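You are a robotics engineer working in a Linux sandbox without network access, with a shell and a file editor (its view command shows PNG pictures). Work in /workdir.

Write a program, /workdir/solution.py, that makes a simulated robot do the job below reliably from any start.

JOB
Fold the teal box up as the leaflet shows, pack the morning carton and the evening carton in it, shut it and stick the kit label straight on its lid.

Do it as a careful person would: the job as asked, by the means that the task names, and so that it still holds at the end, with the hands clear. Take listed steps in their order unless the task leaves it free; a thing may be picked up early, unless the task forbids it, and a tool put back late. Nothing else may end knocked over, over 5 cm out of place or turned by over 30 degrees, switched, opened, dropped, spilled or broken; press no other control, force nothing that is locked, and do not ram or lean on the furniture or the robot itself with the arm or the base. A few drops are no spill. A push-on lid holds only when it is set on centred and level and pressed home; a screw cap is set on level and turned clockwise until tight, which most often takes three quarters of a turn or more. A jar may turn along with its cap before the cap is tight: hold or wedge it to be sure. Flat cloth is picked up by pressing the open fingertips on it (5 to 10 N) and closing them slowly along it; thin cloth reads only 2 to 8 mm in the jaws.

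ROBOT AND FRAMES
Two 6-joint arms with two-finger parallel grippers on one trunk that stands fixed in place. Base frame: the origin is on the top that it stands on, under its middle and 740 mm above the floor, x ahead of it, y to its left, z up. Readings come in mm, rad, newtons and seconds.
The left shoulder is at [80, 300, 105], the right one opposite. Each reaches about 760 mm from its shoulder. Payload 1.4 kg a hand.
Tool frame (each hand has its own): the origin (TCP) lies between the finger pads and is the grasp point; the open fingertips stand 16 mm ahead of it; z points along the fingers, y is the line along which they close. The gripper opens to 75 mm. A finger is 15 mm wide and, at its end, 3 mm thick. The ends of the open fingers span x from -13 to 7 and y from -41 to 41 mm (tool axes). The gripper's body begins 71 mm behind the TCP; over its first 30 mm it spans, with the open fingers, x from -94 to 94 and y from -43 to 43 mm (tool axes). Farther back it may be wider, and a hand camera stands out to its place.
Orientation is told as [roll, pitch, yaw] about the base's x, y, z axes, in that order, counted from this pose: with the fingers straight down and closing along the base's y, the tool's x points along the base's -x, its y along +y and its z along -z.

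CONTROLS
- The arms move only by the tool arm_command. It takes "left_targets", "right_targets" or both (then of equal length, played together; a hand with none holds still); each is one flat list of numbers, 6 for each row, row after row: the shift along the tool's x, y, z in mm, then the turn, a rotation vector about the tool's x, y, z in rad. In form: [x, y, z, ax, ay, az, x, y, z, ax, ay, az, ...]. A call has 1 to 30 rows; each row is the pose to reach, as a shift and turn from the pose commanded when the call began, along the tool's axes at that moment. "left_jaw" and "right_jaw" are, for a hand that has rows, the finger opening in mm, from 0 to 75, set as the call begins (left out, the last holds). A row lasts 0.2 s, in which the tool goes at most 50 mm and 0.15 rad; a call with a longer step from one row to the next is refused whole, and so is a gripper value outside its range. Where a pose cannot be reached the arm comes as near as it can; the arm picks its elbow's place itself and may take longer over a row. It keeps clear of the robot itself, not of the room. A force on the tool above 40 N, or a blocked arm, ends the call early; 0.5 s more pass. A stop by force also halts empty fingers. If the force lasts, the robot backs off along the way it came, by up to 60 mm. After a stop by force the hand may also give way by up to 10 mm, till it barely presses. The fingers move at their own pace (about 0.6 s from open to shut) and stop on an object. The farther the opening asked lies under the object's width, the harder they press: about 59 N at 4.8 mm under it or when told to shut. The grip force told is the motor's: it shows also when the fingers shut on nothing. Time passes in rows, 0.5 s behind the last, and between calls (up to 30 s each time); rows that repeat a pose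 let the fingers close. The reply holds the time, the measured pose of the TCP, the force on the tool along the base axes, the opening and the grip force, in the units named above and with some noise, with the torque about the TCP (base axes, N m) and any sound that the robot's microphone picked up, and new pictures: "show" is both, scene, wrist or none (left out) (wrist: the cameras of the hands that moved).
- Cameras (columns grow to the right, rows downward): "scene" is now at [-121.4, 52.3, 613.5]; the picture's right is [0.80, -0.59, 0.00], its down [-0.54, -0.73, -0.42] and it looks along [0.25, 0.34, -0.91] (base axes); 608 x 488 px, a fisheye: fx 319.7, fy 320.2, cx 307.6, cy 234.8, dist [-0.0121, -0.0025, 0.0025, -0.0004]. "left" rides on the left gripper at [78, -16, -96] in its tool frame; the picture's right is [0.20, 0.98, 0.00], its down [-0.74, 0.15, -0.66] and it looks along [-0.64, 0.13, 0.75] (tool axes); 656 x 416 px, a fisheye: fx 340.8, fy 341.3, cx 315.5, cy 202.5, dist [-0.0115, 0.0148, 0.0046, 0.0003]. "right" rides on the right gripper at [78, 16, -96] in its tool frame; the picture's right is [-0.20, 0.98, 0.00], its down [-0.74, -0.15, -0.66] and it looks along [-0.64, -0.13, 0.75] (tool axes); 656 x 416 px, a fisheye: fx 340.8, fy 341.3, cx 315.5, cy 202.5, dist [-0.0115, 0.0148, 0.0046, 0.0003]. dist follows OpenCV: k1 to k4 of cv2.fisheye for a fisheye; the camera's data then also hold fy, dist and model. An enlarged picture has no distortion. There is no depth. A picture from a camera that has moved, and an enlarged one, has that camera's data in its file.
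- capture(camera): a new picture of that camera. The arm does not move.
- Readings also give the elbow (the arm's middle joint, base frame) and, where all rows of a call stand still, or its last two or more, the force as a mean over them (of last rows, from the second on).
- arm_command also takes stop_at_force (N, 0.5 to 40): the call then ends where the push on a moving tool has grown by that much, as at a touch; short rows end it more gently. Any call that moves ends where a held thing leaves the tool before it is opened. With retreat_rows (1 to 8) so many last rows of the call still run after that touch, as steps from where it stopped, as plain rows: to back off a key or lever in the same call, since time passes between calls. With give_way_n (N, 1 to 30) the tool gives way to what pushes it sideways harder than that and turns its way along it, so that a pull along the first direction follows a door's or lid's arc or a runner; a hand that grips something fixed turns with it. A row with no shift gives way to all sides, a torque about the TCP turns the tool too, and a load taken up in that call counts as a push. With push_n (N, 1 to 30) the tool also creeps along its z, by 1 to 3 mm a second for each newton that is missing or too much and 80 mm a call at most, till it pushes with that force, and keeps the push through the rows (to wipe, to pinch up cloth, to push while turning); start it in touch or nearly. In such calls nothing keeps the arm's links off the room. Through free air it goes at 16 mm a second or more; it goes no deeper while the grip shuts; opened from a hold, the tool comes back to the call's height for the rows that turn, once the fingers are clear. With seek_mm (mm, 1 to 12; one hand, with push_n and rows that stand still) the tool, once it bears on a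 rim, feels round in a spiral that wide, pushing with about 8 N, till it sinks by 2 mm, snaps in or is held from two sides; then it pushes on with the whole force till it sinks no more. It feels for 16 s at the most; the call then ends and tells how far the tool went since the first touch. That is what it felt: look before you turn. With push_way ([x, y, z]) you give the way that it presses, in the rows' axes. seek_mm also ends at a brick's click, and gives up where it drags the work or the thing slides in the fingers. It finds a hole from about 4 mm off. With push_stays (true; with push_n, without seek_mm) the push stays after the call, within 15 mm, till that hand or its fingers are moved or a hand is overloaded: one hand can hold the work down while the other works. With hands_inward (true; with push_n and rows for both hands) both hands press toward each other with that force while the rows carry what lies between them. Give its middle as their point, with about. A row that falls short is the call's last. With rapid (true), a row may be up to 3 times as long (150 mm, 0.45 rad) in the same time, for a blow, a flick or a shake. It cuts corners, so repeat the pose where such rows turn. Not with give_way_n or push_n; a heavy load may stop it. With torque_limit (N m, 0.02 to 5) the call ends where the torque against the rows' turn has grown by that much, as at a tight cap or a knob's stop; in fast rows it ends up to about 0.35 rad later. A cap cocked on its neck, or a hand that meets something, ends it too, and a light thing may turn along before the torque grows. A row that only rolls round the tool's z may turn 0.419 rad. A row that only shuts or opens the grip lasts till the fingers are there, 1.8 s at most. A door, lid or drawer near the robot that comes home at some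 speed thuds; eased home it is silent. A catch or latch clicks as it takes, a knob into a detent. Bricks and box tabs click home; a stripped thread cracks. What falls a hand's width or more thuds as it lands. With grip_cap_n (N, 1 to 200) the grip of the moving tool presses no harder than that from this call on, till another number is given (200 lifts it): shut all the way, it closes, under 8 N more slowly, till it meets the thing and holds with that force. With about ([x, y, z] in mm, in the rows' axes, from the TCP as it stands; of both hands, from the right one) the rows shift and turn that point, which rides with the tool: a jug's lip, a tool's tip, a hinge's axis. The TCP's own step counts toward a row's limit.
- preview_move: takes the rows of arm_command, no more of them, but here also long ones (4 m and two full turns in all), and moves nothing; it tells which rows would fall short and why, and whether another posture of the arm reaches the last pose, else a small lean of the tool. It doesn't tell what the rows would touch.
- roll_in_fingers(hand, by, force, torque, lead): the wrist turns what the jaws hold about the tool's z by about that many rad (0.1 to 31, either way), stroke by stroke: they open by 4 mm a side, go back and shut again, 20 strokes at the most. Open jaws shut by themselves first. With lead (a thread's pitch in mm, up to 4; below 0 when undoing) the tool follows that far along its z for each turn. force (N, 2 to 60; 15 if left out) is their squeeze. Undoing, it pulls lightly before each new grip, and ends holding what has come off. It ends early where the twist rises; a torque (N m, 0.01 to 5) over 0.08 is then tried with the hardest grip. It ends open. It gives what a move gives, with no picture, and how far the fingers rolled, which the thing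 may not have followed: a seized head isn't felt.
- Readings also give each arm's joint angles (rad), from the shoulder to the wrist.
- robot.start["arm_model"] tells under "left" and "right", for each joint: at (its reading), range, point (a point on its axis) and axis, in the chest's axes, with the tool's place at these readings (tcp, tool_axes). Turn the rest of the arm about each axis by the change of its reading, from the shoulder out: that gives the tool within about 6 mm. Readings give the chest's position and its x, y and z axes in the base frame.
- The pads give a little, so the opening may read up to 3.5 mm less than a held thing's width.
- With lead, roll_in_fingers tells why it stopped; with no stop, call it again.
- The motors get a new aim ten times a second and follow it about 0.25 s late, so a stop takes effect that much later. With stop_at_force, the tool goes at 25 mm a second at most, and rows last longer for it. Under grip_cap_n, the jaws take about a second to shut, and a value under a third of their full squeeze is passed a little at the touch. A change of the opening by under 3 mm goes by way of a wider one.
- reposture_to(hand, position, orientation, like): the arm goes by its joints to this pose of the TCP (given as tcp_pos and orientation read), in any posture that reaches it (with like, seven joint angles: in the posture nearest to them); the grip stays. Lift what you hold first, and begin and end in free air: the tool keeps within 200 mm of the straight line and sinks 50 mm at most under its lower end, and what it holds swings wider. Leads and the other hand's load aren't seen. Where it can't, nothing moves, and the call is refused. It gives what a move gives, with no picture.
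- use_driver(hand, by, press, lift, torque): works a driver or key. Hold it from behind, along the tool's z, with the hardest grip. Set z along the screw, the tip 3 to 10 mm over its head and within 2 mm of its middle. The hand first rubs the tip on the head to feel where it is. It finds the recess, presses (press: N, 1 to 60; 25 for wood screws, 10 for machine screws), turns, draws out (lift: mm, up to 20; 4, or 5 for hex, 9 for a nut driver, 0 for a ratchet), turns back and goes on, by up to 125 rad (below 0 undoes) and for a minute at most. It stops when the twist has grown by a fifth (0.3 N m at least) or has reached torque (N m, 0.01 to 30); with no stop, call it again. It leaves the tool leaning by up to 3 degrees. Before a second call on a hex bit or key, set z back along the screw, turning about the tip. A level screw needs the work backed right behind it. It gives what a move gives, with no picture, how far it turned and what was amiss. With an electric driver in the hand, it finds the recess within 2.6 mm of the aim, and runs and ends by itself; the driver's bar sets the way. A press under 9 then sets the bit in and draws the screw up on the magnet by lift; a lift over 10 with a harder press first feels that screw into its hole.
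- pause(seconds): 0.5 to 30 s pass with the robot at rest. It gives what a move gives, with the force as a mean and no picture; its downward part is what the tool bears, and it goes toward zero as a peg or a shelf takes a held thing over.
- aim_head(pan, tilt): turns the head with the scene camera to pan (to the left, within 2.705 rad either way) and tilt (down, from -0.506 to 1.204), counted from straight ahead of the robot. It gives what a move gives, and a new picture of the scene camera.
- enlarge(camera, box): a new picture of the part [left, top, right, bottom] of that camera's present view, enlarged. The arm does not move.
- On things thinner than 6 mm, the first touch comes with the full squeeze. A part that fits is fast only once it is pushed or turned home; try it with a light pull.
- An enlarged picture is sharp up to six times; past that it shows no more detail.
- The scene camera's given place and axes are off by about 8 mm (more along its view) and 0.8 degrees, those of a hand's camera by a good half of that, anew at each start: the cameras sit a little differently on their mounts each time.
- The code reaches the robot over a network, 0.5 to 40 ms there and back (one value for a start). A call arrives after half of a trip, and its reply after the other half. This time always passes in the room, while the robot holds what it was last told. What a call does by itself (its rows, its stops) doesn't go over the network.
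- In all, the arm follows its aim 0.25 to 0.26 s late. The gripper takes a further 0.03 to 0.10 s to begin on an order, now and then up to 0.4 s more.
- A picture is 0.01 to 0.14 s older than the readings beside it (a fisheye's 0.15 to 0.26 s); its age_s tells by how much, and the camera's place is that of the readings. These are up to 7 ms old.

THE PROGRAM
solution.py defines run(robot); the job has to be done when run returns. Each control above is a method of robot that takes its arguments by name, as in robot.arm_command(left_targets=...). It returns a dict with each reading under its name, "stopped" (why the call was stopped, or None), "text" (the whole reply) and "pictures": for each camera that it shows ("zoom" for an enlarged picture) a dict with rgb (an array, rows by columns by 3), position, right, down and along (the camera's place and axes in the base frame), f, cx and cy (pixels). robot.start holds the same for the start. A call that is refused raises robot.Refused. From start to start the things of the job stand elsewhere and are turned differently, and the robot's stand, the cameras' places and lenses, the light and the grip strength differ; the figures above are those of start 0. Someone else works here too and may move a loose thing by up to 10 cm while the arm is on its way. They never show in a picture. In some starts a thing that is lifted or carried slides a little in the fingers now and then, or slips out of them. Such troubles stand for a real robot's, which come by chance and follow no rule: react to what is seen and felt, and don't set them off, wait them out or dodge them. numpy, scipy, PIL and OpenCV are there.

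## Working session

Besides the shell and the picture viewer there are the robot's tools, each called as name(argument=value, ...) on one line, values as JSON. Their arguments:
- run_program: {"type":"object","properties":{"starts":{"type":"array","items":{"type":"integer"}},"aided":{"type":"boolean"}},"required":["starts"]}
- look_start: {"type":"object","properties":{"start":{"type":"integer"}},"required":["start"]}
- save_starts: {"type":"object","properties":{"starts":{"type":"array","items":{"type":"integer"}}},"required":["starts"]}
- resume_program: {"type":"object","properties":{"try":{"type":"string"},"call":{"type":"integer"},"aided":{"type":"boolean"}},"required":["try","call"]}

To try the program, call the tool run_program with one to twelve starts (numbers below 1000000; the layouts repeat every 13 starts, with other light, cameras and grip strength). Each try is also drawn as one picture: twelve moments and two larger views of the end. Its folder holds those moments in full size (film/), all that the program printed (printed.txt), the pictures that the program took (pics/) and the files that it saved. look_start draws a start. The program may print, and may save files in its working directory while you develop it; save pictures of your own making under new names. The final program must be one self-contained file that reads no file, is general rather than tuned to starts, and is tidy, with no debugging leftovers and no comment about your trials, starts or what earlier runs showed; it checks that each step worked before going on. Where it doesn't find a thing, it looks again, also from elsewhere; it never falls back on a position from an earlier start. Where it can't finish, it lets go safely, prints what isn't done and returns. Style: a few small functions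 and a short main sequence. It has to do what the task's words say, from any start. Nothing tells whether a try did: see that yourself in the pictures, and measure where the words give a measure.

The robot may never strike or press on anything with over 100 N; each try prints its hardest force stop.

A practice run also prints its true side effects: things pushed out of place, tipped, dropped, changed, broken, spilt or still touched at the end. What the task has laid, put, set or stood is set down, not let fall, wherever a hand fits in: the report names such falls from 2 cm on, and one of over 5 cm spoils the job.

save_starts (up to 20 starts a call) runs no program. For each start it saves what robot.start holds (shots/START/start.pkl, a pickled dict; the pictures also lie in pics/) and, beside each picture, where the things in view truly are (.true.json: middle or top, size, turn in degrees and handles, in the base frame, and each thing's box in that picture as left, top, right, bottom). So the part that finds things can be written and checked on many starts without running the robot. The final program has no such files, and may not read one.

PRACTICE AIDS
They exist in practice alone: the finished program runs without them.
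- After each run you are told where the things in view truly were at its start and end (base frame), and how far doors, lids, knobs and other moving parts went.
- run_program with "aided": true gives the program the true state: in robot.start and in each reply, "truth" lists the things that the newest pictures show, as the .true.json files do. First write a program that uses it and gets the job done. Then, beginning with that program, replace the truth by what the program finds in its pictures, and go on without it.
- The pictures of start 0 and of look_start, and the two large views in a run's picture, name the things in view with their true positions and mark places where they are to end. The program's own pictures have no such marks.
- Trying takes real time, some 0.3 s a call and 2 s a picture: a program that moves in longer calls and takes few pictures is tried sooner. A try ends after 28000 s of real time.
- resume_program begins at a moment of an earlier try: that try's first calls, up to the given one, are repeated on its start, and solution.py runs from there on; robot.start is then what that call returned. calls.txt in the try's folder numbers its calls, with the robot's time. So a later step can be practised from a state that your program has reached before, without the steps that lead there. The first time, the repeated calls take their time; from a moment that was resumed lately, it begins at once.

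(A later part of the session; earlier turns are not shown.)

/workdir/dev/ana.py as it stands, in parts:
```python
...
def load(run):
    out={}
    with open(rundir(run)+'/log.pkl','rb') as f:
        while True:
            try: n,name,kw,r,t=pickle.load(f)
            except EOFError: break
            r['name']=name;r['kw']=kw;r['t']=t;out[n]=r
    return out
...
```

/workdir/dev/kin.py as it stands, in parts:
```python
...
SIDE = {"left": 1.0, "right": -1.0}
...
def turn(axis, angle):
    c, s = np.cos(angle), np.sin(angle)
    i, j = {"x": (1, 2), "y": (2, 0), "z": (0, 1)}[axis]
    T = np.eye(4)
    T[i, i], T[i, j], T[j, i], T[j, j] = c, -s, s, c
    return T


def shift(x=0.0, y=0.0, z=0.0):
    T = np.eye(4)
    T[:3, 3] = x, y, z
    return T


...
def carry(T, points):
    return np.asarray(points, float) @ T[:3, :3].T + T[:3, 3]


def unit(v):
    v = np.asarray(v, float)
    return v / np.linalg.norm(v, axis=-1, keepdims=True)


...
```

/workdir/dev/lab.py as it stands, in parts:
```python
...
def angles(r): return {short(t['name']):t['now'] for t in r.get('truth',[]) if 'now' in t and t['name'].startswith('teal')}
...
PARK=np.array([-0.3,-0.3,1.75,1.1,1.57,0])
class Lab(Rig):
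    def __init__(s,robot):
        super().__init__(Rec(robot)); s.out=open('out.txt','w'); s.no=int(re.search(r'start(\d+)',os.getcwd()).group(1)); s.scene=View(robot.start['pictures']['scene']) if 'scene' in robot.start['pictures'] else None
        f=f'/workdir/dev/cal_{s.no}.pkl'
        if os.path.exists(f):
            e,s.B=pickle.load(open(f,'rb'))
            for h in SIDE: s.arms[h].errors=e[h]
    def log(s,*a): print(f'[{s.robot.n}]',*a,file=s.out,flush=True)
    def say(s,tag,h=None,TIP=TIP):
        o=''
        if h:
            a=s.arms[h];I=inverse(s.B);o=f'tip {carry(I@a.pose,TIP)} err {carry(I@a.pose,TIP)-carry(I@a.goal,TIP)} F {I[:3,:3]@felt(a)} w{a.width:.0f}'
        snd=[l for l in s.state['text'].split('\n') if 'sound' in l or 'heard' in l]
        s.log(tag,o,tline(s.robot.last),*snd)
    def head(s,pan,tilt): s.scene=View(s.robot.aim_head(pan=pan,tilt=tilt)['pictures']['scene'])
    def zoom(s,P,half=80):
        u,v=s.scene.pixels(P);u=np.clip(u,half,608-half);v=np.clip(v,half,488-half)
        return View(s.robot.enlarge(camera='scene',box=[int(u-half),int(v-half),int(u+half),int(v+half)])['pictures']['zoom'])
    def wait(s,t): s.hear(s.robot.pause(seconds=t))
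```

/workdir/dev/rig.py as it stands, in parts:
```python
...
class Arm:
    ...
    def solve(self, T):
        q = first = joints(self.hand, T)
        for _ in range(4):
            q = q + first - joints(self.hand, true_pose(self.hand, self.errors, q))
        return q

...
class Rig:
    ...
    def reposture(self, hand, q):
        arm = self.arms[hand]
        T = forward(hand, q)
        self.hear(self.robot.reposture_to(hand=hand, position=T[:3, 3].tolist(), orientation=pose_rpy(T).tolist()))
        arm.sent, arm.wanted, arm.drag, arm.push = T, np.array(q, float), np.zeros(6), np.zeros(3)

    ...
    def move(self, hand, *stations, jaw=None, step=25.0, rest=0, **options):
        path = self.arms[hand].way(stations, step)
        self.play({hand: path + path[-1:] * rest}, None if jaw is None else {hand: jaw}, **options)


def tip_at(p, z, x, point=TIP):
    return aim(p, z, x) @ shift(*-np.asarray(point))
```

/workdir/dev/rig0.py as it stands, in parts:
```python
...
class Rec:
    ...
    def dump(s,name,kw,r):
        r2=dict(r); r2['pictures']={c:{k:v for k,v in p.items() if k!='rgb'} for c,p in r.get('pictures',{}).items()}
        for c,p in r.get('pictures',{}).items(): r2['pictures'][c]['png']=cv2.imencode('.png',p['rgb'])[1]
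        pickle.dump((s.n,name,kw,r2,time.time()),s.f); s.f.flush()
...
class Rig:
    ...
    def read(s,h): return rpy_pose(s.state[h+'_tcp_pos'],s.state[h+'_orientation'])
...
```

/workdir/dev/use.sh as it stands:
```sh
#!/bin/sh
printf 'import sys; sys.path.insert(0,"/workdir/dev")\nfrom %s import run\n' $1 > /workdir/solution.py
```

```bash
cd /workdir/dev; cat > e2.py <<'EOF'
from lab import *
cs=lambda a:(np.cos(np.radians(a)),np.sin(np.radians(a)))
def run(robot):
    g=Lab(robot);B=g.B;V=lambda *f:B[:3,:3]@np.array(f,float)
    g.reposture('right',PARK)
    g.head(0,1.05)
    X=180 if g.no==10 else 70
    hold=lambda z:B@tip_at([X,0,z],[-.5,0,-.85],[.8,0,0],(5.8,0,16))
    g.reposture('left',g.arms['left'].solve(hold(40)));g.move('left',hold(3),(hold(3),V(0,0,-12)),jaw=75,step=10);g.say('hold','left')
    (front if g.no==10 else side)(g,B,V)
def front(g,B,V):
    pt=(.5,2,16)
    S=lambda u,v:B@tip_at([-40,u,v],[0,0,-1],[-1,0,0],pt)
    arc=lambda r,a,f=0:(S(-51.5-r*cs(a)[0],r*cs(a)[1]),V(0,f*cs(a)[0],-f*cs(a)[1]))
    g.reposture('right',g.arms['right'].solve(S(-122,30)))
    for top in (45,70,90,110,130,150,170):
        now=angles(g.state).get('F',0)
        if now<50:
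            g.move('right',arc(70,now)[0]@shift(z=-20),arc(66,now),jaw=0,step=12);g.move('right',arc(57,now),arc(57,now,4),step=3);g.say('push','right',pt)
            g.move('right',*[arc(57,a,4) for a in np.linspace(now,min(top,70),8)[1:]],step=5);g.say('lifted','right',pt)
            if top>70: g.move('right',arc(57,70),S(-76,42),step=5);g.say('behind','right',pt)
        else:
            u=-51.5-60*max(0,cs(now)[0])-10;g.move('right',S(u,70),S(u,38),step=15)
        if top>70:
            g.move('right',*[S(-51.5-45*cs(a)[0]-1.5*cs(a)[1],1.5+45*cs(a)[1]-1.5*cs(a)[0]) for a in np.arange(70,top+1,10)],step=6);g.say(f'at {top}','right',pt)
            g.wait(1);g.say('held','right',pt)
            g.move('right',*[S(-51.5-45*cs(a)[0]-1.5*cs(a)[1],1.5+45*cs(a)[1]-1.5*cs(a)[0]) for a in np.arange(top,89,-10)],S(-100,60),S(-122,70),step=10)
        else: g.move('right',arc(57,top),arc(75,top),S(-122,70),step=8)
        g.say(f'released {top}');g.wait(2);g.say('2s');g.wait(6);g.say('8s')
def side(g,B,V):
    def S(u,v,w=0): return B@tip_at([u,-25,v],[0,0,-1],[0,1,0],(.5,2+w/2,16))
    end=lambda t:(-88.2-59.1*cs(t)[0]-6.8*cs(2*t)[0]-55*cs(3*t)[0],59.1*cs(t)[1]+6.8*cs(2*t)[1]+55*cs(3*t)[1])
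    pt=(.5,2,16)
    g.reposture('right',g.arms['right'].solve(S(-220,30)))
    g.move('right',S(-220,30),S(-217,5),(S(-217,0),V(0,0,-1.5)),(S(-211,0),V(0,0,-1.5)),(S(-211,0),V(4,0,-1.5)),step=8,jaw=0)
    def st(t,f):
        u,v=end(t);d=unit([-88.2-u,0,-v]);return S(u,v),V(*(f*d))
    g.move('right',st(1,4),st(2,4),st(4,4),step=2);g.say('4','right',pt)
    for t,f in ((10,3),(15,2),(20,1)): g.move('right',st(t,f),step=5);g.say(f'{t}','right',pt)
    for u,v in ((-160,68),(-140,75),(-120,80),(-100,85),(-80,88),(-60,85),(-50,75),(-50,60)): g.move('right',S(u,v),step=5);g.say(f'{u,v}','right',pt)
    g.zoom(carry(B,[-90,0,30]),60)
    for u,v in ((-55,45),(-62,30),(-70,20),(-78,15)): g.move('right',S(u,v),step=5);g.say(f'{u,v}','right',pt)
    g.zoom(carry(B,[-90,0,30]),60)
    g.move('right',S(-60,30),S(-40,60),S(-40,120),step=10);g.say('released');g.wait(2);g.say('2s');g.wait(6);g.say('8s')
    g.zoom(carry(B,[-90,0,30]),60)
EOF
python3 fake.py e2 10; python3 fake.py e2 23; sh use.sh e2
```

```text
calls 62 time 158
calls 28 time 42
```

run_program(starts=[10,23], aided=true)

```text
start 10: the program ran to its end; ended at 169 s after 62 calls; force stops 0; side effects: tk label feed is still touched; picture: runs/009_start10/film.png
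truly, at the start (base frame, mm): teal box middle [262.0, -20.0, 2.0], turned 93.0 degrees; morning carton middle [205.0, -449.0, 9.0], turned 78.0 degrees; teal box inside top [258.0, -20.0, 3.0], turned 93.0 degrees; evening carton middle [261.0, -321.0, 9.0], turned 141.0 degrees; kit label middle [266.0, 375.0, 75.0], turned 127.0 degrees; label feeder middle [234.0, 351.0, 38.0], turned 127.0 degrees; teal box left inner wall middle [273.0, -202.0, 2.0], turned to -0.0 degrees (shut 90.0, open 0.0); teal box left wall top middle [271.0, -170.0, 2.0], turned to -0.0 degrees (shut 90.0, open 0.0); teal box left front ear middle [348.0, -122.0, 2.0], turned to -0.0 degrees (shut 90.0, open 0.0); teal box right inner wall middle [251.0, 163.0, 2.0], turned to -0.0 degrees (shut 90.0, open 0.0); teal box left outer wall middle [269.0, -138.0, 2.0], turned to -0.0 degrees (shut 90.0, open 0.0); teal box right front ear middle [335.0, 92.0, 2.0], turned to -0.0 degrees (shut 90.0, open 0.0); teal box right wall top middle [253.0, 131.0, 2.0], turned to -0.0 degrees (shut 90.0, open 0.0); teal box right outer wall middle [255.0, 98.0, 2.0], turned to -0.0 degrees (shut 90.0, open 0.0); teal box left back ear middle [189.0, -132.0, 2.0], turned to 0.0 degrees (shut 90.0, open 0.0); teal box front wall middle [342.0, -15.0, 2.0], turned to 0.0 degrees (shut 90.0, open 0.0)
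truly, at the end (base frame, mm): teal box middle [249.0, -21.0, 2.0], turned 92.0 degrees; morning carton middle [205.0, -449.0, 9.0], turned 78.0 degrees; teal box inside top [245.0, -21.0, 3.0], turned 92.0 degrees; evening carton middle [261.0, -321.0, 9.0], turned 141.0 degrees; kit label middle [266.0, 378.0, 75.0], turned 127.0 degrees; teal box right inner wall middle [243.0, 161.0, 2.0], turned to 0.0 degrees (shut 90.0, open 0.0); teal box right wall top middle [244.0, 129.0, 2.0], turned to 0.0 degrees (shut 90.0, open 0.0); teal box right outer wall middle [245.0, 97.0, 2.0], turned to -0.0 degrees (shut 90.0, open 0.0); teal box front wall middle [329.0, -19.0, 2.0], turned to -0.0 degrees (shut 90.0, open 0.0); teal box right front ear middle [325.0, 88.0, 2.0], turned to 0.0 degrees (shut 90.0, open 0.0); teal box left front ear middle [331.0, -126.0, 2.0], turned to 0.0 degrees (shut 90.0, open 0.0); teal box right back ear middle [166.0, 84.0, 2.0], turned to 0.0 degrees (shut 90.0, open 0.0); label feeder middle [234.0, 353.0, 38.0], turned 127.0 degrees; teal box left outer wall middle [252.0, -139.0, 2.0], turned to 0.0 degrees (shut 90.0, open 0.0); teal box left wall top middle [253.0, -172.0, 2.0], turned to 0.0 degrees (shut 90.0, open 0.0); teal box right lid wing middle [85.0, 72.0, 2.0], turned to 0.0 degrees (shut 90.0, open 0.0)
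truly, parts that move: teal box left inner wall turns from 90 (shut) to 0 (open) degrees: -0 at the start, -0 to -0 on the way, 0 at the end; teal box left wall top turns from 90 (shut) to 0 (open) degrees: -0 at the start, -0 to -0 on the way, 0 at the end; teal box left front ear turns from 90 (shut) to 0 (open) degrees: -0 at the start, -0 to -0 on the way, 0 at the end; teal box right inner wall turns from 90 (shut) to 0 (open) degrees: -0 at the start, -0 to -0 on the way, 0 at the end; teal box left outer wall turns from 90 (shut) to 0 (open) degrees: -0 at the start, -0 to -0 on the way, 0 at the end; teal box right front ear turns from 90 (shut) to 0 (open) degrees: -0 at the start, -0 to -0 on the way, 0 at the end; teal box right wall top turns from 90 (shut) to 0 (open) degrees: -0 at the start, -0 to -0 on the way, 0 at the end; teal box right outer wall turns from 90 (shut) to 0 (open) degrees: -0 at the start, -0 to -0 on the way, -0 at the end

start 23: the program ran to its end; ended at 45 s after 28 calls; force stops 0; side effects: tk box is still touched; picture: runs/009_start23/film.png
truly, at the start (base frame, mm): teal box middle [262.0, -20.0, 2.0], turned 93.0 degrees; morning carton middle [205.0, -449.0, 9.0], turned 78.0 degrees; teal box inside top [258.0, -20.0, 3.0], turned 93.0 degrees; evening carton middle [261.0, -321.0, 9.0], turned 141.0 degrees; kit label middle [266.0, 375.0, 75.0], turned 127.0 degrees; label feeder middle [234.0, 351.0, 38.0], turned 127.0 degrees; teal box left inner wall middle [273.0, -202.0, 2.0], turned to -0.0 degrees (shut 90.0, open 0.0); teal box left wall top middle [271.0, -170.0, 2.0], turned to -0.0 degrees (shut 90.0, open 0.0); teal box left front ear middle [348.0, -122.0, 2.0], turned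 to -0.0 degrees (shut 90.0, open 0.0); teal box right inner wall middle [251.0, 163.0, 2.0], turned to -0.0 degrees (shut 90.0, open 0.0); teal box left outer wall middle [269.0, -138.0, 2.0], turned to -0.0 degrees (shut 90.0, open 0.0); teal box right front ear middle [335.0, 92.0, 2.0], turned to -0.0 degrees (shut 90.0, open 0.0); teal box right wall top middle [253.0, 131.0, 2.0], turned to -0.0 degrees (shut 90.0, open 0.0); teal box right outer wall middle [255.0, 98.0, 2.0], turned to -0.0 degrees (shut 90.0, open 0.0); teal box left back ear middle [189.0, -132.0, 2.0], turned to 0.0 degrees (shut 90.0, open 0.0); teal box front wall middle [342.0, -15.0, 2.0], turned to 0.0 degrees (shut 90.0, open 0.0)
truly, at the end (base frame, mm): teal box middle [262.0, -20.0, 2.0], turned 93.0 degrees; morning carton middle [205.0, -449.0, 9.0], turned 78.0 degrees; teal box inside top [258.0, -20.0, 3.0], turned 93.0 degrees; evening carton middle [261.0, -321.0, 9.0], turned 141.0 degrees; kit label middle [266.0, 375.0, 75.0], turned 127.0 degrees; teal box right outer wall middle [255.0, 98.0, 2.0], turned to 0.0 degrees (shut 90.0, open 0.0); teal box right wall top middle [253.0, 131.0, 2.0], turned to -0.0 degrees (shut 90.0, open 0.0); teal box right back ear middle [176.0, 83.0, 2.0], turned to 0.0 degrees (shut 90.0, open 0.0); teal box right front ear middle [335.0, 92.0, 2.0], turned to 0.0 degrees (shut 90.0, open 0.0); teal box right inner wall middle [251.0, 163.0, 2.0], turned to -0.0 degrees (shut 90.0, open 0.0); teal box back wall middle [181.0, -25.0, 2.0], turned to 0.0 degrees (shut 90.0, open 0.0); teal box front wall middle [342.0, -15.0, 2.0], turned to 0.0 degrees (shut 90.0, open 0.0); teal box left outer wall middle [269.0, -138.0, 2.0], turned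 to 0.1 degrees (shut 90.0, open 0.0); teal box left front ear middle [348.0, -122.0, 2.0], turned to -0.0 degrees (shut 90.0, open 0.0); teal box right lid wing middle [96.0, 69.0, 2.0], turned to 0.0 degrees (shut 90.0, open 0.0); teal box left wall top middle [271.0, -171.0, 2.0], turned to 0.0 degrees (shut 90.0, open 0.0)
truly, parts that move: teal box left inner wall turns from 90 (shut) to 0 (open) degrees: -0 at the start, -0 to 2.9 on the way, 0.1 at the end; teal box left wall top turns from 90 (shut) to 0 (open) degrees: -0 at the start, -0 to 3.1 on the way, 0 at the end; teal box left front ear turns from 90 (shut) to 0 (open) degrees: -0 at the start, -0 to -0 on the way, -0 at the end; teal box right inner wall turns from 90 (shut) to 0 (open) degrees: -0 at the start, -0 to -0 on the way, -0 at the end; teal box left outer wall turns from 90 (shut) to 0 (open) degrees: -0 at the start, -0 to 3.2 on the way, 0.1 at the end; teal box right front ear turns from 90 (shut) to 0 (open) degrees: -0 at the start, -0 to -0 on the way, 0 at the end; teal box right wall top turns from 90 (shut) to 0 (open) degrees: -0 at the start, -0 to -0 on the way, -0 at the end; teal box right outer wall turns from 90 (shut) to 0 (open) degrees: -0 at the start, -0 to -0 on the way, 0 at the end
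```

```bash
cd /workdir; cat runs/009*/out.txt
```

```text
[4] hold tip [183.2  -4.6  14.8] err [ 7.8 -4.6  9.1] F [ -2.9  -1.  -12.6] w75 box [262, -20, 2] 93/0 
[7] push tip [ -38.6 -105.2   -3.9] err [ 1.4  3.3 -3.9] F [-0.   3.6  1.1] w0 box [257, -20, 2] 93/0 
[8] lifted tip [-45.2 -71.2  29.9] err [ -5.2  20.6 -10.4] F [0.4 0.1 1.3] w0 box [251, -21, 2] 92/0 
[9] released 45  box [251, -21, 2] 92/0 
[10] 2s  box [251, -21, 2] 92/0 
[11] 8s  box [251, -21, 2] 92/0 
[13] push tip [ -40.9 -105.1   -3.8] err [-0.9  3.4 -3.8] F [0.4 3.5 1.7] w0 box [251, -21, 2] 92/0 
[14] lifted tip [-43.7 -57.9  41.9] err [ -3.7  13.1 -11.6] F [ 0.5 -0.4  2. ] w0 box [251, -21, 2] 92/0 
[15] released 70  box [251, -21, 2] 92/0 
[16] 2s  box [251, -21, 2] 92/0 
[17] 8s  box [251, -21, 2] 92/0 
[19] push tip [ -40.1 -105.2   -3.6] err [-0.1  3.3 -3.6] F [0.2 3.7 1.9] w0 box [251, -21, 2] 92/0 
[20] lifted tip [-44.6 -58.3  42.1] err [ -4.6  12.7 -11.5] F [ 0.7 -0.3  2.2] w0 box [250, -21, 2] 92/0 
[21] behind tip [-39.3 -74.2  42.8] err [0.7 1.8 0.8] F [-0.3 -0.2 -0.5] w0 box [250, -21, 2] 92/0 
[22] at 90 tip [-40.2 -51.5  44.5] err [-0.2  1.5 -2. ] F [-0.  -0.1  0.6] w0 box [250, -21, 2] 92/0 
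[23] held tip [-40.2 -51.4  44.3] err [-0.2  1.6 -2.2] F [-0.1 -0.1  0.6] w0 box [250, -21, 2] 92/0 
[24] released 90  box [250, -21, 2] 92/0 
[25] 2s  box [250, -21, 2] 92/0 
[26] 8s  box [250, -21, 2] 92/0 
[28] push tip [ -39.8 -105.    -3.5] err [ 0.2  3.5 -3.5] F [0.1 3.6 1.1] w0 box [250, -21, 2] 92/0 
[29] lifted tip [-42.7 -58.8  42.2] err [ -2.7  12.2 -11.4] F [ 0.5 -0.4  1.4] w0 box [250, -21, 2] 92/0 
[30] behind tip [-39.9 -74.4  42.4] err [0.1 1.6 0.4] F [-0.3 -0.1 -0.1] w0 box [250, -21, 2] 92/0 
[31] at 110 tip [-41.2 -36.5  42.1] err [-1.2  1.  -2.2] F [ 0.2 -0.   1.6] w0 box [250, -21, 2] 92/0 
[32] held tip [-41.3 -36.4  42. ] err [-1.3  1.1 -2.3] F [0.2 0.  1.6] w0 box [250, -21, 2] 92/0 
[33] released 110  box [250, -21, 2] 92/0 
[34] 2s  box [250, -21, 2] 92/0 
[35] 8s  box [250, -21, 2] 92/0 
[37] push tip [ -41.  -105.3   -3.9] err [-1.   3.2 -3.9] F [0.5 3.5 2. ] w0 box [250, -21, 2] 92/0 
[38] lifted tip [-44.4 -58.   41.8] err [ -4.4  13.  -11.8] F [ 0.6 -0.3  2.3] w0 box [250, -21, 2] 92/0 
[39] behind tip [-39.5 -74.8  40.6] err [ 0.5  1.2 -1.4] F [-0.1 -0.2  0.8] w0 box [250, -21, 2] 92/0 
[40] at 130 tip [-40.4 -21.8  34.8] err [-0.4  1.9 -2.2] F [-0.1 -0.2  1.3] w0 box [250, -21, 2] 92/0 
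[41] held tip [-40.6 -21.7  34.6] err [-0.6  2.  -2.4] F [-0.1 -0.2  1.5] w0 box [250, -21, 2] 92/0 
[42] released 130  box [250, -21, 2] 92/0 
[43] 2s  box [250, -21, 2] 92/0 
[44] 8s  box [250, -21, 2] 92/0 
[46] push tip [ -39.2 -105.4   -4.2] err [ 0.8  3.1 -4.2] F [0.1 3.6 2. ] w0 box [250, -21, 2] 92/0 
[47] lifted tip [-43.7 -58.4  40.6] err [ -3.7  12.6 -12.9] F [ 0.7 -0.4  2.3] w0 box [250, -21, 2] 92/0 
[48] behind tip [-39.5 -72.7  40.8] err [ 0.5  3.3 -1.2] F [-0.3 -0.4 -0.1] w0 box [250, -21, 2] 92/0 
[49] at 150 tip [-41.2 -10.6  21.9] err [-1.2  2.6 -3.4] F [ 0.  -0.2  1.7] w0 box [250, -21, 2] 92/0 
[50] held tip [-41.2 -10.4  21.9] err [-1.2  2.8 -3.4] F [-0.  -0.2  1.6] w0 box [250, -21, 2] 92/0 
[51] released 150  box [250, -21, 2] 92/0 
[52] 2s  box [250, -21, 2] 92/0 
[53] 8s  box [250, -21, 2] 92/0 
[55] push tip [ -39.1 -105.4   -4.6] err [ 0.9  3.1 -4.6] F [0.  3.7 1.8] w0 box [250, -21, 2] 92/0 
[56] lifted tip [-42.6 -58.5  42.8] err [ -2.6  12.5 -10.8] F [ 0.4 -0.4  0.8] w0 box [249, -21, 2] 92/0 
[57] behind tip [-39.6 -75.2  43.2] err [0.4 0.8 1.2] F [-0.2 -0.1  0.3] w0 box [249, -21, 2] 92/0 
[58] at 170 tip [-41.1  -5.8   8.9] err [-1.1  1.7 -1.9] F [ 0.1 -0.2  1.7] w0 box [249, -21, 2] 92/0 
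[59] held tip [-41.1  -5.7   8.4] err [-1.1  1.7 -2.4] F [ 0.  -0.1  2.2] w0 box [249, -21, 2] 92/0 
[60] released 170  box [249, -21, 2] 92/0 
[61] 2s  box [249, -21, 2] 92/0 
[62] 8s  box [249, -21, 2] 92/0 
[4] hold tip [66.4 -1.3  7.9] err [ 0.9 -1.3  2.2] F [ -0.6   0.1 -11.8] w75 box [262, -20, 2] 93/0 
[7] 4 tip [-206.3  -24.1   15.3] err [ 1.4  0.9 -1.3] F [ 3.9 -0.  -0.2] w0 box [262, -20, 2] 93/0 lI3 lO3 lT3
[8] 10 tip [-190.2  -27.6   39. ] err [10.2 -2.6 -1.1] F [0.5 0.  0.3] w0 box [262, -20, 2] 93/0 
[9] 15 tip [-182.5  -26.6   55.8] err [ 7.6 -1.6 -1.8] F [-0.1  0.1 -0.1] w0 box [262, -20, 2] 93/0 
[10] 20 tip [-172.   -26.2   71.2] err [ 4.4 -1.2 -1. ] F [-0.3  0.2 -0.5] w0 box [262, -20, 2] 93/0 
[11] (-160, 68) tip [-158.8  -25.2   67.9] err [ 1.2 -0.2 -0.1] F [-0.4  0.1 -0.9] w0 box [262, -20, 2] 93/0 
[12] (-140, 75) tip [-139.3  -24.9   74.7] err [ 0.7  0.1 -0.3] F [-0.3  0.2 -0.6] w0 box [262, -20, 2] 93/0 
[13] (-120, 80) tip [-118.7  -24.1   79.3] err [ 1.3  0.9 -0.7] F [-0.5 -0.   0.1] w0 box [262, -20, 2] 93/0 
[14] (-100, 85) tip [-98.5 -23.8  85. ] err [1.5 1.2 0. ] F [-0.5 -0.1 -0. ] w0 box [262, -20, 2] 93/0 
[15] (-80, 88) tip [-78.6 -23.8  88.2] err [1.4 1.2 0.2] F [-0.5 -0.  -0.2] w0 box [262, -20, 2] 93/0 
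[16] (-60, 85) tip [-58.6 -23.6  84.4] err [ 1.4  1.4 -0.6] F [-0.6 -0.1  0.2] w0 box [262, -20, 2] 93/0 
[17] (-50, 75) tip [-49.2 -23.5  73.7] err [ 0.8  1.5 -1.3] F [-0.4 -0.2 -0.1] w0 box [262, -20, 2] 93/0 
[18] (-50, 60) tip [-49.  -23.2  60.2] err [1.  1.8 0.2] F [-0.4 -0.2 -0.5] w0 box [262, -20, 2] 93/0 
[20] (-55, 45) tip [-52.8 -22.5  44.5] err [ 2.2  2.5 -0.5] F [-0.5 -0.6  0.6] w0 box [262, -20, 2] 93/0 
[21] (-62, 30) tip [-60.4 -22.3  29.8] err [ 1.6  2.7 -0.2] F [-0.4 -0.6  0.3] w0 box [262, -20, 2] 93/0 
[22] (-70, 20) tip [-68.1 -22.3  19.5] err [ 1.9  2.7 -0.5] F [-0.4 -0.8  0.2] w0 box [262, -20, 2] 93/0 
[23] (-78, 15) tip [-77.7 -22.8  13.9] err [ 0.3  2.2 -1.1] F [-0.3 -0.3 -0.3] w0 box [262, -20, 2] 93/0 
[25] released  box [262, -20, 2] 93/0 
[26] 2s  box [262, -20, 2] 93/0 
[27] 8s  box [262, -20, 2] 93/0 
```

```bash
cd /workdir/dev; cat > e2.py <<'EOF'
from lab import *
cs=lambda a:(np.cos(np.radians(a)),np.sin(np.radians(a)))
def run(robot):
    g=Lab(robot);B=g.B;V=lambda *f:B[:3,:3]@np.array(f,float)
    g.reposture('right',PARK)
    g.head(0,1.05)
    Y=55 if g.no==10 else 0
    hold=lambda z:B@tip_at([70,Y,z],[-.5,0,-.85],[.8,0,0],(5.8,0,16))
    g.reposture('left',g.arms['left'].solve(hold(40)));g.move('left',hold(3),(hold(3),V(0,0,-12)),jaw=75,step=10);g.say('hold','left')
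    (front if g.no==10 else side)(g,B,V)
def front(g,B,V):
    pt=(.5,-37.5,16)
    S=lambda u,v,l=20:B@tip_at([-40,u,v],[0,cs(l)[1],-cs(l)[0]],[-1,0,0],pt)
    arc=lambda r,a,f=0:(S(-51.5-r*cs(a)[0],1+r*cs(a)[1],20*min(1,(70-a)/40)),V(0,f*cs(a)[0],-f*cs(a)[1]))
    g.reposture('right',g.arms['right'].solve(S(-122,30)))
    for top in (30,50,70,90,110,130,150,170):
        now=angles(g.state).get('F',0)
        if now<50:
            g.move('right',arc(70,now)[0]@shift(z=-20),arc(66,now),jaw=75,step=12)
            dz=carry(g.arms['right'].goal,pt)[2]-carry(g.arms['right'].pose,pt)[2];g.say('before','right',pt)
            g.move('right',arc(58,now),arc(57,now),arc(57,now,4),step=3);g.say('push','right',pt)
            g.move('right',*[arc(57,a,4) for a in np.linspace(now,min(top,70),8)[1:]],step=8);g.say('lifted','right',pt)
            if angles(g.state).get('F',0)<20: g.zoom(carry(B,[-40,-100,0]),60);return
            if top>70: g.move('right',arc(57,70),S(-76,42,0),step=5);g.say('behind','right',pt)
        else:
            u=-51.5-60*max(0,cs(now)[0])-10;g.move('right',S(u,70,0),S(u,38,0),step=15)
        if top>70:
            on=lambda a:S(-51.5-45*cs(a)[0]-1.5*cs(a)[1],1.5+45*cs(a)[1]-1.5*cs(a)[0],0)
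            g.move('right',*[on(a) for a in np.arange(70,top+1,10)],step=8);g.say(f'at {top}','right',pt)
            g.move('right',*[on(a) for a in np.arange(top,89,-10)],S(-100,60,0),S(-122,70,0),step=10)
        else: g.move('right',arc(57,top),arc(75,top),S(-122,70),step=8)
        g.say(f'released {top}');g.wait(4);g.say('4s')
        if angles(g.state).get('F',0)<3 and top>=90: return
def side(g,B,V):
    pt=(.5,-37.5,16)
    def S(u,v,l=25,w=75): return B@tip_at([u,-25,v],[cs(l)[1],0,-cs(l)[0]],[0,1,0],(.5,-w/2,16))
    g.reposture('right',g.arms['right'].solve(S(-220,30)))
    end=lambda t:(-88.2-59.1*cs(1.3*t)[0]-6.8*cs(2.15*t)[0]-55*cs(3*t)[0],1+59.1*cs(1.3*t)[1]+6.8*cs(2.15*t)[1]+55*cs(3*t)[1])
    def st(t,f):
        u,v=end(t);d=unit([-88.2-u,0,-v]);return S(u,v,25*min(1,(30-t)/15)),V(*(f*d))
    for top in (10,20,30):
        A=angles(g.state);a=np.cumsum([A.get(k,0) for k in ('lO','lT','lI')]);h=[59.1,6.8,56.4]@cs(a)[1];u=-88.2-[59.1,6.8,56.4]@cs(a)[0];g.log('end',u,h)
        if h>6: break
        g.move('right',S(-220,30),S(-217,5),(S(-217,0),V(0,0,-1)),step=8,jaw=75);g.move('right',S(-211,1+h),(S(-210,1+h),V(4,0,0)),step=3);g.say('push','right',pt)
        g.move('right',st(1,4),*[st(t,4-t/15) for t in range(2,top+1,2)],step=10);g.say(f'lifted {top}','right',pt)
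        u,v=end(top);g.move('right',st(top,0),S(u-20,v+20,10),S(-225,v+20),step=15);g.say('released');g.wait(4);g.say('4s')
    g.zoom(carry(B,[-90,0,30]),60)
    g.move('right',S(-220,30),S(-217,2),S(-200,2,45),S(-190,3,45),step=8);g.say('under','right',pt)
    for u,v,l in ((-175,30,40),(-160,55,25),(-140,70,10),(-120,78,0)): g.move('right',S(u,v,l),step=8);g.say(f'{u,v}','right',pt)
    if angles(g.state).get('lO',0)<20: return
    g.move('right',S(-120,78,0,0),jaw=0,step=12)
    for u,v in ((-100,85),(-80,88),(-60,85),(-50,75),(-50,60),(-55,45),(-62,30),(-70,20),(-78,15)): g.move('right',S(u,v,0,0),step=5);g.say(f'{u,v}','right')
    g.zoom(carry(B,[-90,0,30]),60)
    g.move('right',S(-60,30,0,0),S(-40,60,0,0),S(-40,120,0,0),step=10);g.say('released');g.wait(2);g.say('2s');g.wait(6);g.say('8s')
    g.zoom(carry(B,[-90,0,30]),60)
EOF
python3 fake.py e2 10; python3 fake.py e2 23; sh use.sh e2
```

```text
5 LIMIT right [0.69, 0.89, 0.87, 1.67, 1.34, -0.98]
6 LIMIT right [0.68, 0.93, 0.84, 1.5, 1.35, -1.0]
6 STEP right [-20.9, -41.08, 5.61, 0.13, -0.08, -0.04]
7 LIMIT right [0.73, 0.82, 1.11, 1.52, 1.28, -0.94]
8 LIMIT right [0.73, 0.82, 1.07, 1.52, 1.28, -0.94]
calls 9 time 11
calls 26 time 54
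```

run_program(starts=[10,23], aided=true)

```text
start 10: the program crashed; ended at 6 s after 5 calls; force stops 0; side effects: tk box is still touched; tk box back is still touched; picture: runs/010_start10/film.png
truly, at the start (base frame, mm): teal box middle [262.0, -20.0, 2.0], turned 93.0 degrees; morning carton middle [205.0, -449.0, 9.0], turned 78.0 degrees; teal box inside top [258.0, -20.0, 3.0], turned 93.0 degrees; evening carton middle [261.0, -321.0, 9.0], turned 141.0 degrees; kit label middle [266.0, 375.0, 75.0], turned 127.0 degrees; label feeder middle [234.0, 351.0, 38.0], turned 127.0 degrees; teal box left inner wall middle [273.0, -202.0, 2.0], turned to -0.0 degrees (shut 90.0, open 0.0); teal box left wall top middle [271.0, -170.0, 2.0], turned to -0.0 degrees (shut 90.0, open 0.0); teal box left front ear middle [348.0, -122.0, 2.0], turned to -0.0 degrees (shut 90.0, open 0.0); teal box right inner wall middle [251.0, 163.0, 2.0], turned to -0.0 degrees (shut 90.0, open 0.0); teal box left outer wall middle [269.0, -138.0, 2.0], turned to -0.0 degrees (shut 90.0, open 0.0); teal box right front ear middle [335.0, 92.0, 2.0], turned to -0.0 degrees (shut 90.0, open 0.0); teal box right wall top middle [253.0, 131.0, 2.0], turned to -0.0 degrees (shut 90.0, open 0.0); teal box right outer wall middle [255.0, 98.0, 2.0], turned to -0.0 degrees (shut 90.0, open 0.0); teal box left back ear middle [189.0, -132.0, 2.0], turned to 0.0 degrees (shut 90.0, open 0.0); teal box front wall middle [342.0, -15.0, 2.0], turned to 0.0 degrees (shut 90.0, open 0.0)
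truly, at the end (base frame, mm): teal box middle [262.0, -20.0, 2.0], turned 93.0 degrees; morning carton middle [205.0, -449.0, 9.0], turned 78.0 degrees; teal box inside top [258.0, -20.0, 3.0], turned 93.0 degrees; evening carton middle [261.0, -321.0, 9.0], turned 141.0 degrees; kit label middle [266.0, 375.0, 75.0], turned 127.0 degrees; teal box right back ear middle [176.0, 83.0, 2.0], turned to 0.0 degrees (shut 90.0, open 0.0); teal box right outer wall middle [255.0, 98.0, 2.0], turned to 0.0 degrees (shut 90.0, open 0.0); teal box back wall middle [181.0, -25.0, 2.0], turned to 0.0 degrees (shut 90.0, open 0.0); teal box right wall top middle [253.0, 131.0, 2.0], turned to -0.0 degrees (shut 90.0, open 0.0); teal box right lid wing middle [96.0, 69.0, 2.0], turned to 0.0 degrees (shut 90.0, open 0.0); teal box right inner wall middle [251.0, 163.0, 2.0], turned to -0.0 degrees (shut 90.0, open 0.0); teal box lid middle [102.0, -29.0, 2.0], turned to 0.0 degrees (shut 90.0, open 0.0); teal box right front ear middle [335.0, 92.0, 2.0], turned to 0.0 degrees (shut 90.0, open 0.0); teal box front wall middle [342.0, -15.0, 2.0], turned to 0.0 degrees (shut 90.0, open 0.0); teal box left back ear middle [189.0, -132.0, 2.0], turned to -0.0 degrees (shut 90.0, open 0.0); teal box tuck flap middle [26.0, -34.0, 2.0], turned to -0.0 degrees (shut 90.0, open 0.0)
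truly, parts that move: teal box left inner wall turns from 90 (shut) to 0 (open) degrees: -0 at the start, -0 to -0 on the way, -0 at the end; teal box left wall top turns from 90 (shut) to 0 (open) degrees: -0 at the start, -0 to -0 on the way, -0 at the end; teal box left front ear turns from 90 (shut) to 0 (open) degrees: -0 at the start, -0 to -0 on the way, -0 at the end; teal box right inner wall turns from 90 (shut) to 0 (open) degrees: -0 at the start, -0 to -0 on the way, -0 at the end; teal box left outer wall turns from 90 (shut) to 0 (open) degrees: -0 at the start, -0 to -0 on the way, -0 at the end; teal box right front ear turns from 90 (shut) to 0 (open) degrees: -0 at the start, -0 to -0 on the way, 0 at the end; teal box right wall top turns from 90 (shut) to 0 (open) degrees: -0 at the start, -0 to -0 on the way, -0 at the end; teal box right outer wall turns from 90 (shut) to 0 (open) degrees: -0 at the start, -0 to -0 on the way, 0 at the end
Traceback (most recent call last):
  File "/workdir/dev/e2.py", line 10, in run
    (front if g.no==10 else side)(g,B,V)
    ~~~~~~~~~~~~~~~~~~~~~~~~~~~~~^^^^^^^
  File "/workdir/dev/e2.py", line 15, in front
    g.reposture('right',g.arms['right'].solve(S(-122,30)))
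    ~~~~~~~~~~~^^^^^^^^^^^^^^^^^^^^^^^^^^^^^^^^^^^^^^^^^^^
  File "/workdir/dev/rig.py", line 76, in reposture
    self.hear(self.robot.reposture_to(hand=hand, position=T[:3, 3].tolist(), orientation=pose_rpy(T).tolist()))
              ~~~~~~~~~~~~~~~~~~~~~~~^^^^^^^^^^^^^^^^^^^^^^^^^^^^^^^^^^^^^^^^^^^^^^^^^^^^^^^^^^^^^^^^^^^^^^^^^
  File "/workdir/dev/rig0.py", line 16, in call
    r=getattr(s.r,name)(**kw); s.dump(name,kw,r); s.last=r; return r
Refused: it found no way there; nothing moved

start 23: the program ran to its end; ended at 66 s after 36 calls; force stops 0; side effects: tk box is still touched; tk box flap is still touched; tk box left inner is still touched; picture: runs/010_start23/film.png
truly, at the start (base frame, mm): teal box middle [262.0, -20.0, 2.0], turned 93.0 degrees; morning carton middle [205.0, -449.0, 9.0], turned 78.0 degrees; teal box inside top [258.0, -20.0, 3.0], turned 93.0 degrees; evening carton middle [261.0, -321.0, 9.0], turned 141.0 degrees; kit label middle [266.0, 375.0, 75.0], turned 127.0 degrees; label feeder middle [234.0, 351.0, 38.0], turned 127.0 degrees; teal box left inner wall middle [273.0, -202.0, 2.0], turned to -0.0 degrees (shut 90.0, open 0.0); teal box left wall top middle [271.0, -170.0, 2.0], turned to -0.0 degrees (shut 90.0, open 0.0); teal box left front ear middle [348.0, -122.0, 2.0], turned to -0.0 degrees (shut 90.0, open 0.0); teal box right inner wall middle [251.0, 163.0, 2.0], turned to -0.0 degrees (shut 90.0, open 0.0); teal box left outer wall middle [269.0, -138.0, 2.0], turned to -0.0 degrees (shut 90.0, open 0.0); teal box right front ear middle [335.0, 92.0, 2.0], turned to -0.0 degrees (shut 90.0, open 0.0); teal box right wall top middle [253.0, 131.0, 2.0], turned to -0.0 degrees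 (shut 90.0, open 0.0); teal box right outer wall middle [255.0, 98.0, 2.0], turned to -0.0 degrees (shut 90.0, open 0.0); teal box left back ear middle [189.0, -132.0, 2.0], turned to 0.0 degrees (shut 90.0, open 0.0); teal box front wall middle [342.0, -15.0, 2.0], turned to 0.0 degrees (shut 90.0, open 0.0)
truly, at the end (base frame, mm): teal box middle [263.0, -17.0, 24.0], turned 94.0 degrees; morning carton middle [205.0, -449.0, 9.0], turned 78.0 degrees; teal box inside top [259.0, -17.0, 26.0], turned 94.0 degrees; evening carton middle [261.0, -321.0, 9.0], turned 141.0 degrees; kit label middle [266.0, 375.0, 75.0], turned 127.0 degrees; teal box left inner wall middle [267.0, -70.0, 134.0], turned to -25.8 degrees (shut 90.0, open 0.0); teal box left wall top middle [267.0, -73.0, 102.0], turned to -0.1 degrees (shut 90.0, open 0.0); teal box right outer wall middle [255.0, 97.0, 1.0], turned to 15.2 degrees (shut 90.0, open 0.0); teal box left outer wall middle [268.0, -88.0, 73.0], turned to 103.4 degrees (shut 90.0, open 0.0); teal box right wall top middle [253.0, 130.0, 2.0], turned to -0.0 degrees (shut 90.0, open 0.0); teal box right back ear middle [176.0, 81.0, 2.0], turned to 14.0 degrees (shut 90.0, open 0.0); teal box right front ear middle [335.0, 92.0, 2.0], turned to 14.1 degrees (shut 90.0, open 0.0); teal box right inner wall middle [250.0, 162.0, 2.0], turned to -0.0 degrees (shut 90.0, open 0.0); teal box left front ear middle [350.0, -115.0, 52.0], turned to 0.0 degrees (shut 90.0, open 0.0); teal box back wall middle [182.0, -23.0, 25.0], turned to 1.4 degrees (shut 90.0, open 0.0); teal box front wall middle [343.0, -12.0, 24.0], turned to 0.1 degrees (shut 90.0, open 0.0)
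truly, parts that move: teal box left inner wall turns from 90 (shut) to 0 (open) degrees: -0 at the start, -61.2 to 12.3 on the way, -25.8 at the end; teal box left wall top turns from 90 (shut) to 0 (open) degrees: -0 at the start, -14.1 to 13.3 on the way, -0.1 at the end; teal box left front ear turns from 90 (shut) to 0 (open) degrees: -0 at the start, -0 to -0 on the way, 0 at the end; teal box right inner wall turns from 90 (shut) to 0 (open) degrees: -0 at the start, -0 to -0 on the way, -0 at the end; teal box left outer wall turns from 90 (shut) to 0 (open) degrees: -0 at the start, -0 to 142.9 on the way, 103.4 at the end; teal box right front ear turns from 90 (shut) to 0 (open) degrees: -0 at the start, -0 to 14.1 on the way, 14.1 at the end; teal box right wall top turns from 90 (shut) to 0 (open) degrees: -0 at the start, -0 to -0 on the way, -0 at the end; teal box right outer wall turns from 90 (shut) to 0 (open) degrees: -0 at the start, -0 to 15.2 on the way, 15.2 at the end
```

```bash
cd /workdir; cat runs/010*/out.txt
```

```text
[4] hold tip [66.8 53.4  6.8] err [ 1.4 -1.6  1.2] F [ -1.    0.2 -12.7] w75 box [262, -20, 2] 93/0 
[4] hold tip [66.4 -1.3  7.9] err [ 0.9 -1.3  2.2] F [ -0.6   0.1 -11.8] w75 box [262, -20, 2] 93/0 
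[5] end -210.5 0.0
[7] push tip [-207.   -24.2    3.3] err [3.  0.8 2.3] F [ 4. -0. -1.] w75 box [262, -20, 2] 93/0 
[8] lifted 10 tip [-192.6  -25.6   43.4] err [ 7.1 -0.6 -0.9] F [0.6 0.2 0.3] w75 box [262, -20, 2] 93/0 lI1 lO1 lT1
[9] released  box [262, -20, 2] 93/0 lI1 lO1 lT1
[10] 4s  box [262, -20, 2] 93/0 lI1 lO1 lT1
[10] end -210.434174093616 3.4940904415842935
[12] push tip [-207.4  -23.     5.4] err [2.6 2.  0.9] F [ 4.5  0.  -2.1] w75 box [262, -20, 2] 93/0 lI1 lO1 lT1
[13] lifted 20 tip [-177.1  -22.5   77.1] err [-3.3  2.5 -2.1] F [ 2.6  0.  -1.2] w75 box [262, -20, 2] 93/0 lI12 lO28 lT13
[14] released  box [262, -20, 2] 93/0 lO6 lT-1
[15] 4s  box [262, -20, 2] 93/0 lO6 lT-1
[15] end -209.8477567017413 12.570897062814788
[17] under tip [-194.2  -26.2    3.8] err [-4.2 -1.2  0.8] F [ 2.9  0.1 -1.9] w75 box [262, -20, 2] 93/0 lO8 lT-1
[18] (-175, 30) tip [-177.4  -25.1   29.2] err [-2.4 -0.1 -0.8] F [ 0.9 -0.1 -0. ] w75 box [262, -20, 2] 93/0 lI4 lO21 lT4
[19] (-160, 55) tip [-163.3  -25.4   53.1] err [-3.3 -0.4 -1.9] F [ 1.1  0.5 -0.9] w75 box [262, -20, 2] 93/0 lI7 lO34 lT8
[20] (-140, 70) tip [-145.4  -24.2   69.5] err [-5.4  0.8 -0.5] F [ 1.3  0.4 -1.1] w75 box [262, -20, 2] 93/0 lI8 lO50 lT8
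[21] (-120, 78) tip [-125.2  -24.2   78.1] err [-5.2  0.8  0.1] F [ 0.9  0.4 -0.6] w75 box [262, -20, 2] 93/0 lI7 lO65 lT8
[23] (-100, 85) tip [-101.6  -24.5   81.8] err [-1.6  0.5 -3.2] F [ 0.2 -0.1  1.9] w2 box [263, -20, 4] 94/2 lI6 lO75 lT7 rO2 rbe2 rfe2
[24] (-80, 88) tip [-86.9 -24.1  84. ] err [-6.9  0.9 -4. ] F [1.1 0.2 1.6] w2 box [263, -20, 5] 94/2 lO88 lT2 rO2 rbe2 rfe2
[25] (-60, 85) tip [-71.6 -23.6  82.1] err [-11.6   1.4  -2.9] F [2.1 0.4 1. ] w2 box [263, -20, 4] 94/2 lI-6 lO101 lT-4 rO2 rbe2 rfe2
[26] (-50, 75) tip [-64.6 -23.3  74.2] err [-14.6   1.7  -0.8] F [ 2.6  0.7 -0.6] w2 box [263, -20, 2] 94/0 lI-9 lO109 lT-7 rO1 rbe1 rfe1
[27] (-50, 60) tip [-52.4 -24.9  67. ] err [-2.4  0.1  7. ] F [ 1.   0.3 -4.7] w2 box [263, -20, 2] 94/0 lI-20 lO124 lT-14 rO1 rbe1 rfe1
[28] (-55, 45) tip [-41.7 -27.7  53.7] err [13.3 -2.7  8.7] F [-1.7 -0.  -5.6] w2 box [263, -20, 2] 94/0 lI-42 lO141 lT-14 rO1 rbe1 rfe1
[29] (-62, 30) tip [-41.  -28.1  52.5] err [21.  -3.1 22.5] F [-1.8 -0.7 -9.7] w2 box [263, -20, 2] 94/0 lI-53 lO142 lT-5 rO1 rbe1 rfe1
[30] (-70, 20) tip [-41.9 -29.   52.2] err [28.1 -4.  32.2] F [ -2.2  -1.  -13.4] w2 box [263, -20, 2] 94/0 lI-58 lO143 lT-4 rO1 rbe1 rfe1
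[31] (-78, 15) tip [-42.7 -29.7  51.5] err [35.3 -4.7 36.5] F [ -3.   -1.5 -14.4] w2 box [263, -20, 2] 94/0 lI-61 lO143 lT-2 rO1 rbe1 rfe1
[33] released  box [263, -17, 24] 94/15 B1 lI-26 lO104 rO15 rbe14 rfe14
[34] 2s  box [263, -17, 24] 94/15 B1 lI-26 lO104 rO15 rbe14 rfe14
[35] 8s  box [263, -17, 24] 94/15 B1 lI-26 lO103 rO15 rbe14 rfe14
```

```bash
cd /workdir/dev; python3 - <<'EOF'
s=open('lab.py').read()
s=s.replace("""            for h in SIDE: s.arms[h].errors=e[h]
""","""            for h in SIDE: s.arms[h].errors=e[h]
        s.mem={};s.saves=open('saves.pkl','wb')
        if robot.start['clock']>0.5:
            import glob
            run,call=open('/workdir/dev/resume.txt').read().split();f=open(f'/workdir/runs/{run}/saves.pkl','rb')
            while True:
                try: n,st=pickle.load(f)
                except EOFError: break
                if n<=int(call): s.arms,s.B,s.mem=st;pickle.dump((n,st),s.saves)
            s.robot.n=int(call);s.hear(robot.start)
    def hear(s,state):
        super().hear(state);pickle.dump((s.robot.n,(s.arms,getattr(s,'B',None),s.mem)),s.saves);s.saves.flush()
""")
open('lab.py','w').write(s)
EOF
cat > e2.py <<'EOF'
from lab import *
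cs=lambda a:(np.cos(np.radians(a)),np.sin(np.radians(a)))
def run(robot):
    g=Lab(robot);B=g.B;V=lambda *f:B[:3,:3]@np.array(f,float)
    g.reposture('right',PARK)
    g.head(0,1.05)
    X,Y=(70,55) if g.no==10 else (55,0)
    hold=lambda z:B@tip_at([X,Y,z],[-.7,0,-.7],[.8,0,0],(5.8,0,16))
    g.reposture('left',g.arms['left'].solve(hold(40)));g.move('left',hold(3),(hold(3),V(0,0,-12)),jaw=75,step=10);g.say('hold','left')
    (front if g.no==10 else side)(g,B,V)
def front(g,B,V):
    pt=(5.8,-37.5,16)
    S=lambda u,v,l=15:B@shift(-40,u,v)@turn('x',np.radians(l))@tip_at([0,0,0],[.4,0,-.9],[-1,0,0],pt)
    arc=lambda r,a,f=0,d=0:(S(-51.5-r*cs(a)[0],r*cs(a)[1],15*min(1,(70-a)/40)),V(0,f*cs(a)[0],-f*cs(a)[1]-d))
    g.reposture('right',g.arms['right'].solve(S(-122,30)))
    for top in (30,30,50,70,90,110,130,150,170):
        now=angles(g.state).get('F',0)
        if now<50:
            g.move('right',arc(70,now)[0]@shift(z=-20),arc(66,now),jaw=75,step=12)
            dz=carry(g.arms['right'].goal,pt)[2]-carry(g.arms['right'].pose,pt)[2]-1
            up=lambda st:(shift(z=dz)@st[0],st[1])
            g.move('right',up(arc(58,now)),up(arc(57,now)),up(arc(57,now,3.5)),step=3);g.say('push','right',pt)
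            g.move('right',*[up(arc(57,a,3.5)) for a in np.linspace(now,min(top,70),8)[1:]],step=8);g.say('lifted','right',pt)
            if top>50 and angles(g.state).get('F',30)<20: g.zoom(carry(B,[-40,-100,0]),60);return
            if top>70: g.move('right',arc(57,70),S(-76,42,0),step=5);g.say('behind','right',pt)
        else:
            u=-51.5-60*max(0,cs(now)[0])-10;g.move('right',S(u,70,0),S(u,38,0),step=15)
        if top>70:
            on=lambda a:S(-51.5-45*cs(a)[0]-1.5*cs(a)[1],1.5+45*cs(a)[1]-1.5*cs(a)[0],0)
            g.move('right',*[on(a) for a in np.arange(70,top+1,10)],step=8);g.say(f'at {top}','right',pt)
            g.move('right',*[on(a) for a in np.arange(top,89,-10)],S(-100,60,0),S(-122,70,0),step=10)
        else: g.move('right',arc(57,top),arc(75,top),S(-122,70),step=8)
        g.say(f'released {top}');g.wait(4);g.say('4s')
def side(g,B,V):
    pt=(.5,-37.5,16)
    def S(u,v,l=25,w=75): return B@tip_at([u,-25,v],[cs(l)[1],0,-cs(l)[0]],[0,1,0],(.5,-w/2,16))
    g.reposture('right',g.arms['right'].solve(S(-220,30)))
    end=lambda t:(-88.2-59.1*cs(1.3*t)[0]-6.8*cs(2.15*t)[0]-55*cs(3*t)[0],59.1*cs(1.3*t)[1]+6.8*cs(2.15*t)[1]+55*cs(3*t)[1])
    def st(t,f):
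        u,v=end(t);d=unit([-88.2-u,0,-v]);return S(u,v,25*min(1,(30-t)/15)),V(*(f*d))
    def now():
        A=angles(g.state);a=np.cumsum([A.get(k,0) for k in ('lO','lT','lI')]);return -88.2-[59.1,6.8,56.4]@cs(a)[0],[59.1,6.8,56.4]@cs(a)[1]
    for top in (20,20,20):
        if now()[1]>6: break
        g.move('right',S(-220,30),S(-217,5),(S(-217,0),V(0,0,-1.5)),step=8,jaw=75);g.move('right',(S(-211,0),V(0,0,-1.5)),(S(-211,0),V(4,0,-1.5)),step=3);g.say('push','right',pt)
        g.move('right',st(1,4),*[st(t,4-t/15) for t in range(2,top+1,2)],step=10);g.say(f'lifted {top}','right',pt)
        u,v=end(top);g.move('right',st(top,0),S(u-20,v+20,10),S(-225,v+20),step=15);g.say('released')
    way=((-185,35,40),(-170,62,25),(-152,80,10),(-130,93,0),(-105,100,0),(-80,102,0),(-55,97,0),(-30,85,0),(-15,60,0),(-15,40,0),(-20,20,0))
    for n in (3,5,7,9,11):
        u,v=now();k=sum(w[0]<u-8 for w in way)
        if v<40: g.move('right',S(-225,v+20),S(u-8,max(2,v-12)),S(u+12,max(3,v-12),45),step=10);k=0
        else: g.move('right',S(u-12,v+15,10),S(u-12,v-20,10),step=10)
        g.move('right',*[S(*w) for w in way[k:n]],step=8);g.say(f'{way[n-1]}','right',pt)
        if n==11: g.zoom(carry(B,[-90,0,30]),60)
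        g.move('right',*[S(*w) for w in way[3:n][::-1]],S(-160,110,0),S(-225,90),step=15);g.say('released');g.wait(4);g.say('4s')
    g.wait(30);g.say('34s')
    g.zoom(carry(B,[-90,0,30]),60)
EOF
python3 fake.py e2 10; python3 fake.py e2 23; sh use.sh e2
```

```text
calls 60 time 141
32 ARMS (-2.6, 'Lf+3', 'Rf+0')
33 ARMS (-2.6, 'Lf+3', 'Rf+0')
37 ARMS (-6.8, 'Lplate', 'Rf+2')
39 ARMS (-7.3, 'Lplate', 'Rf+1')
calls 42 time 148
```

```bash
cd /workdir/dev; python3 - <<'EOF'
s=open('e2.py').read()
s=s.replace("else (55,0)","else (70,0)")
s=s.replace("    for n in (3,5,7,9,11):\n","    S0=S;S=lambda u,v,l=25:S0(u,v,l+10,0);pt=TIP;g.move('right',S(-225,90),jaw=0)\n    for n in (3,5,7,9,11):\n")
open('e2.py','w').write(s)
EOF
python3 fake.py e2 23
```

```text
calls 43 time 150
```

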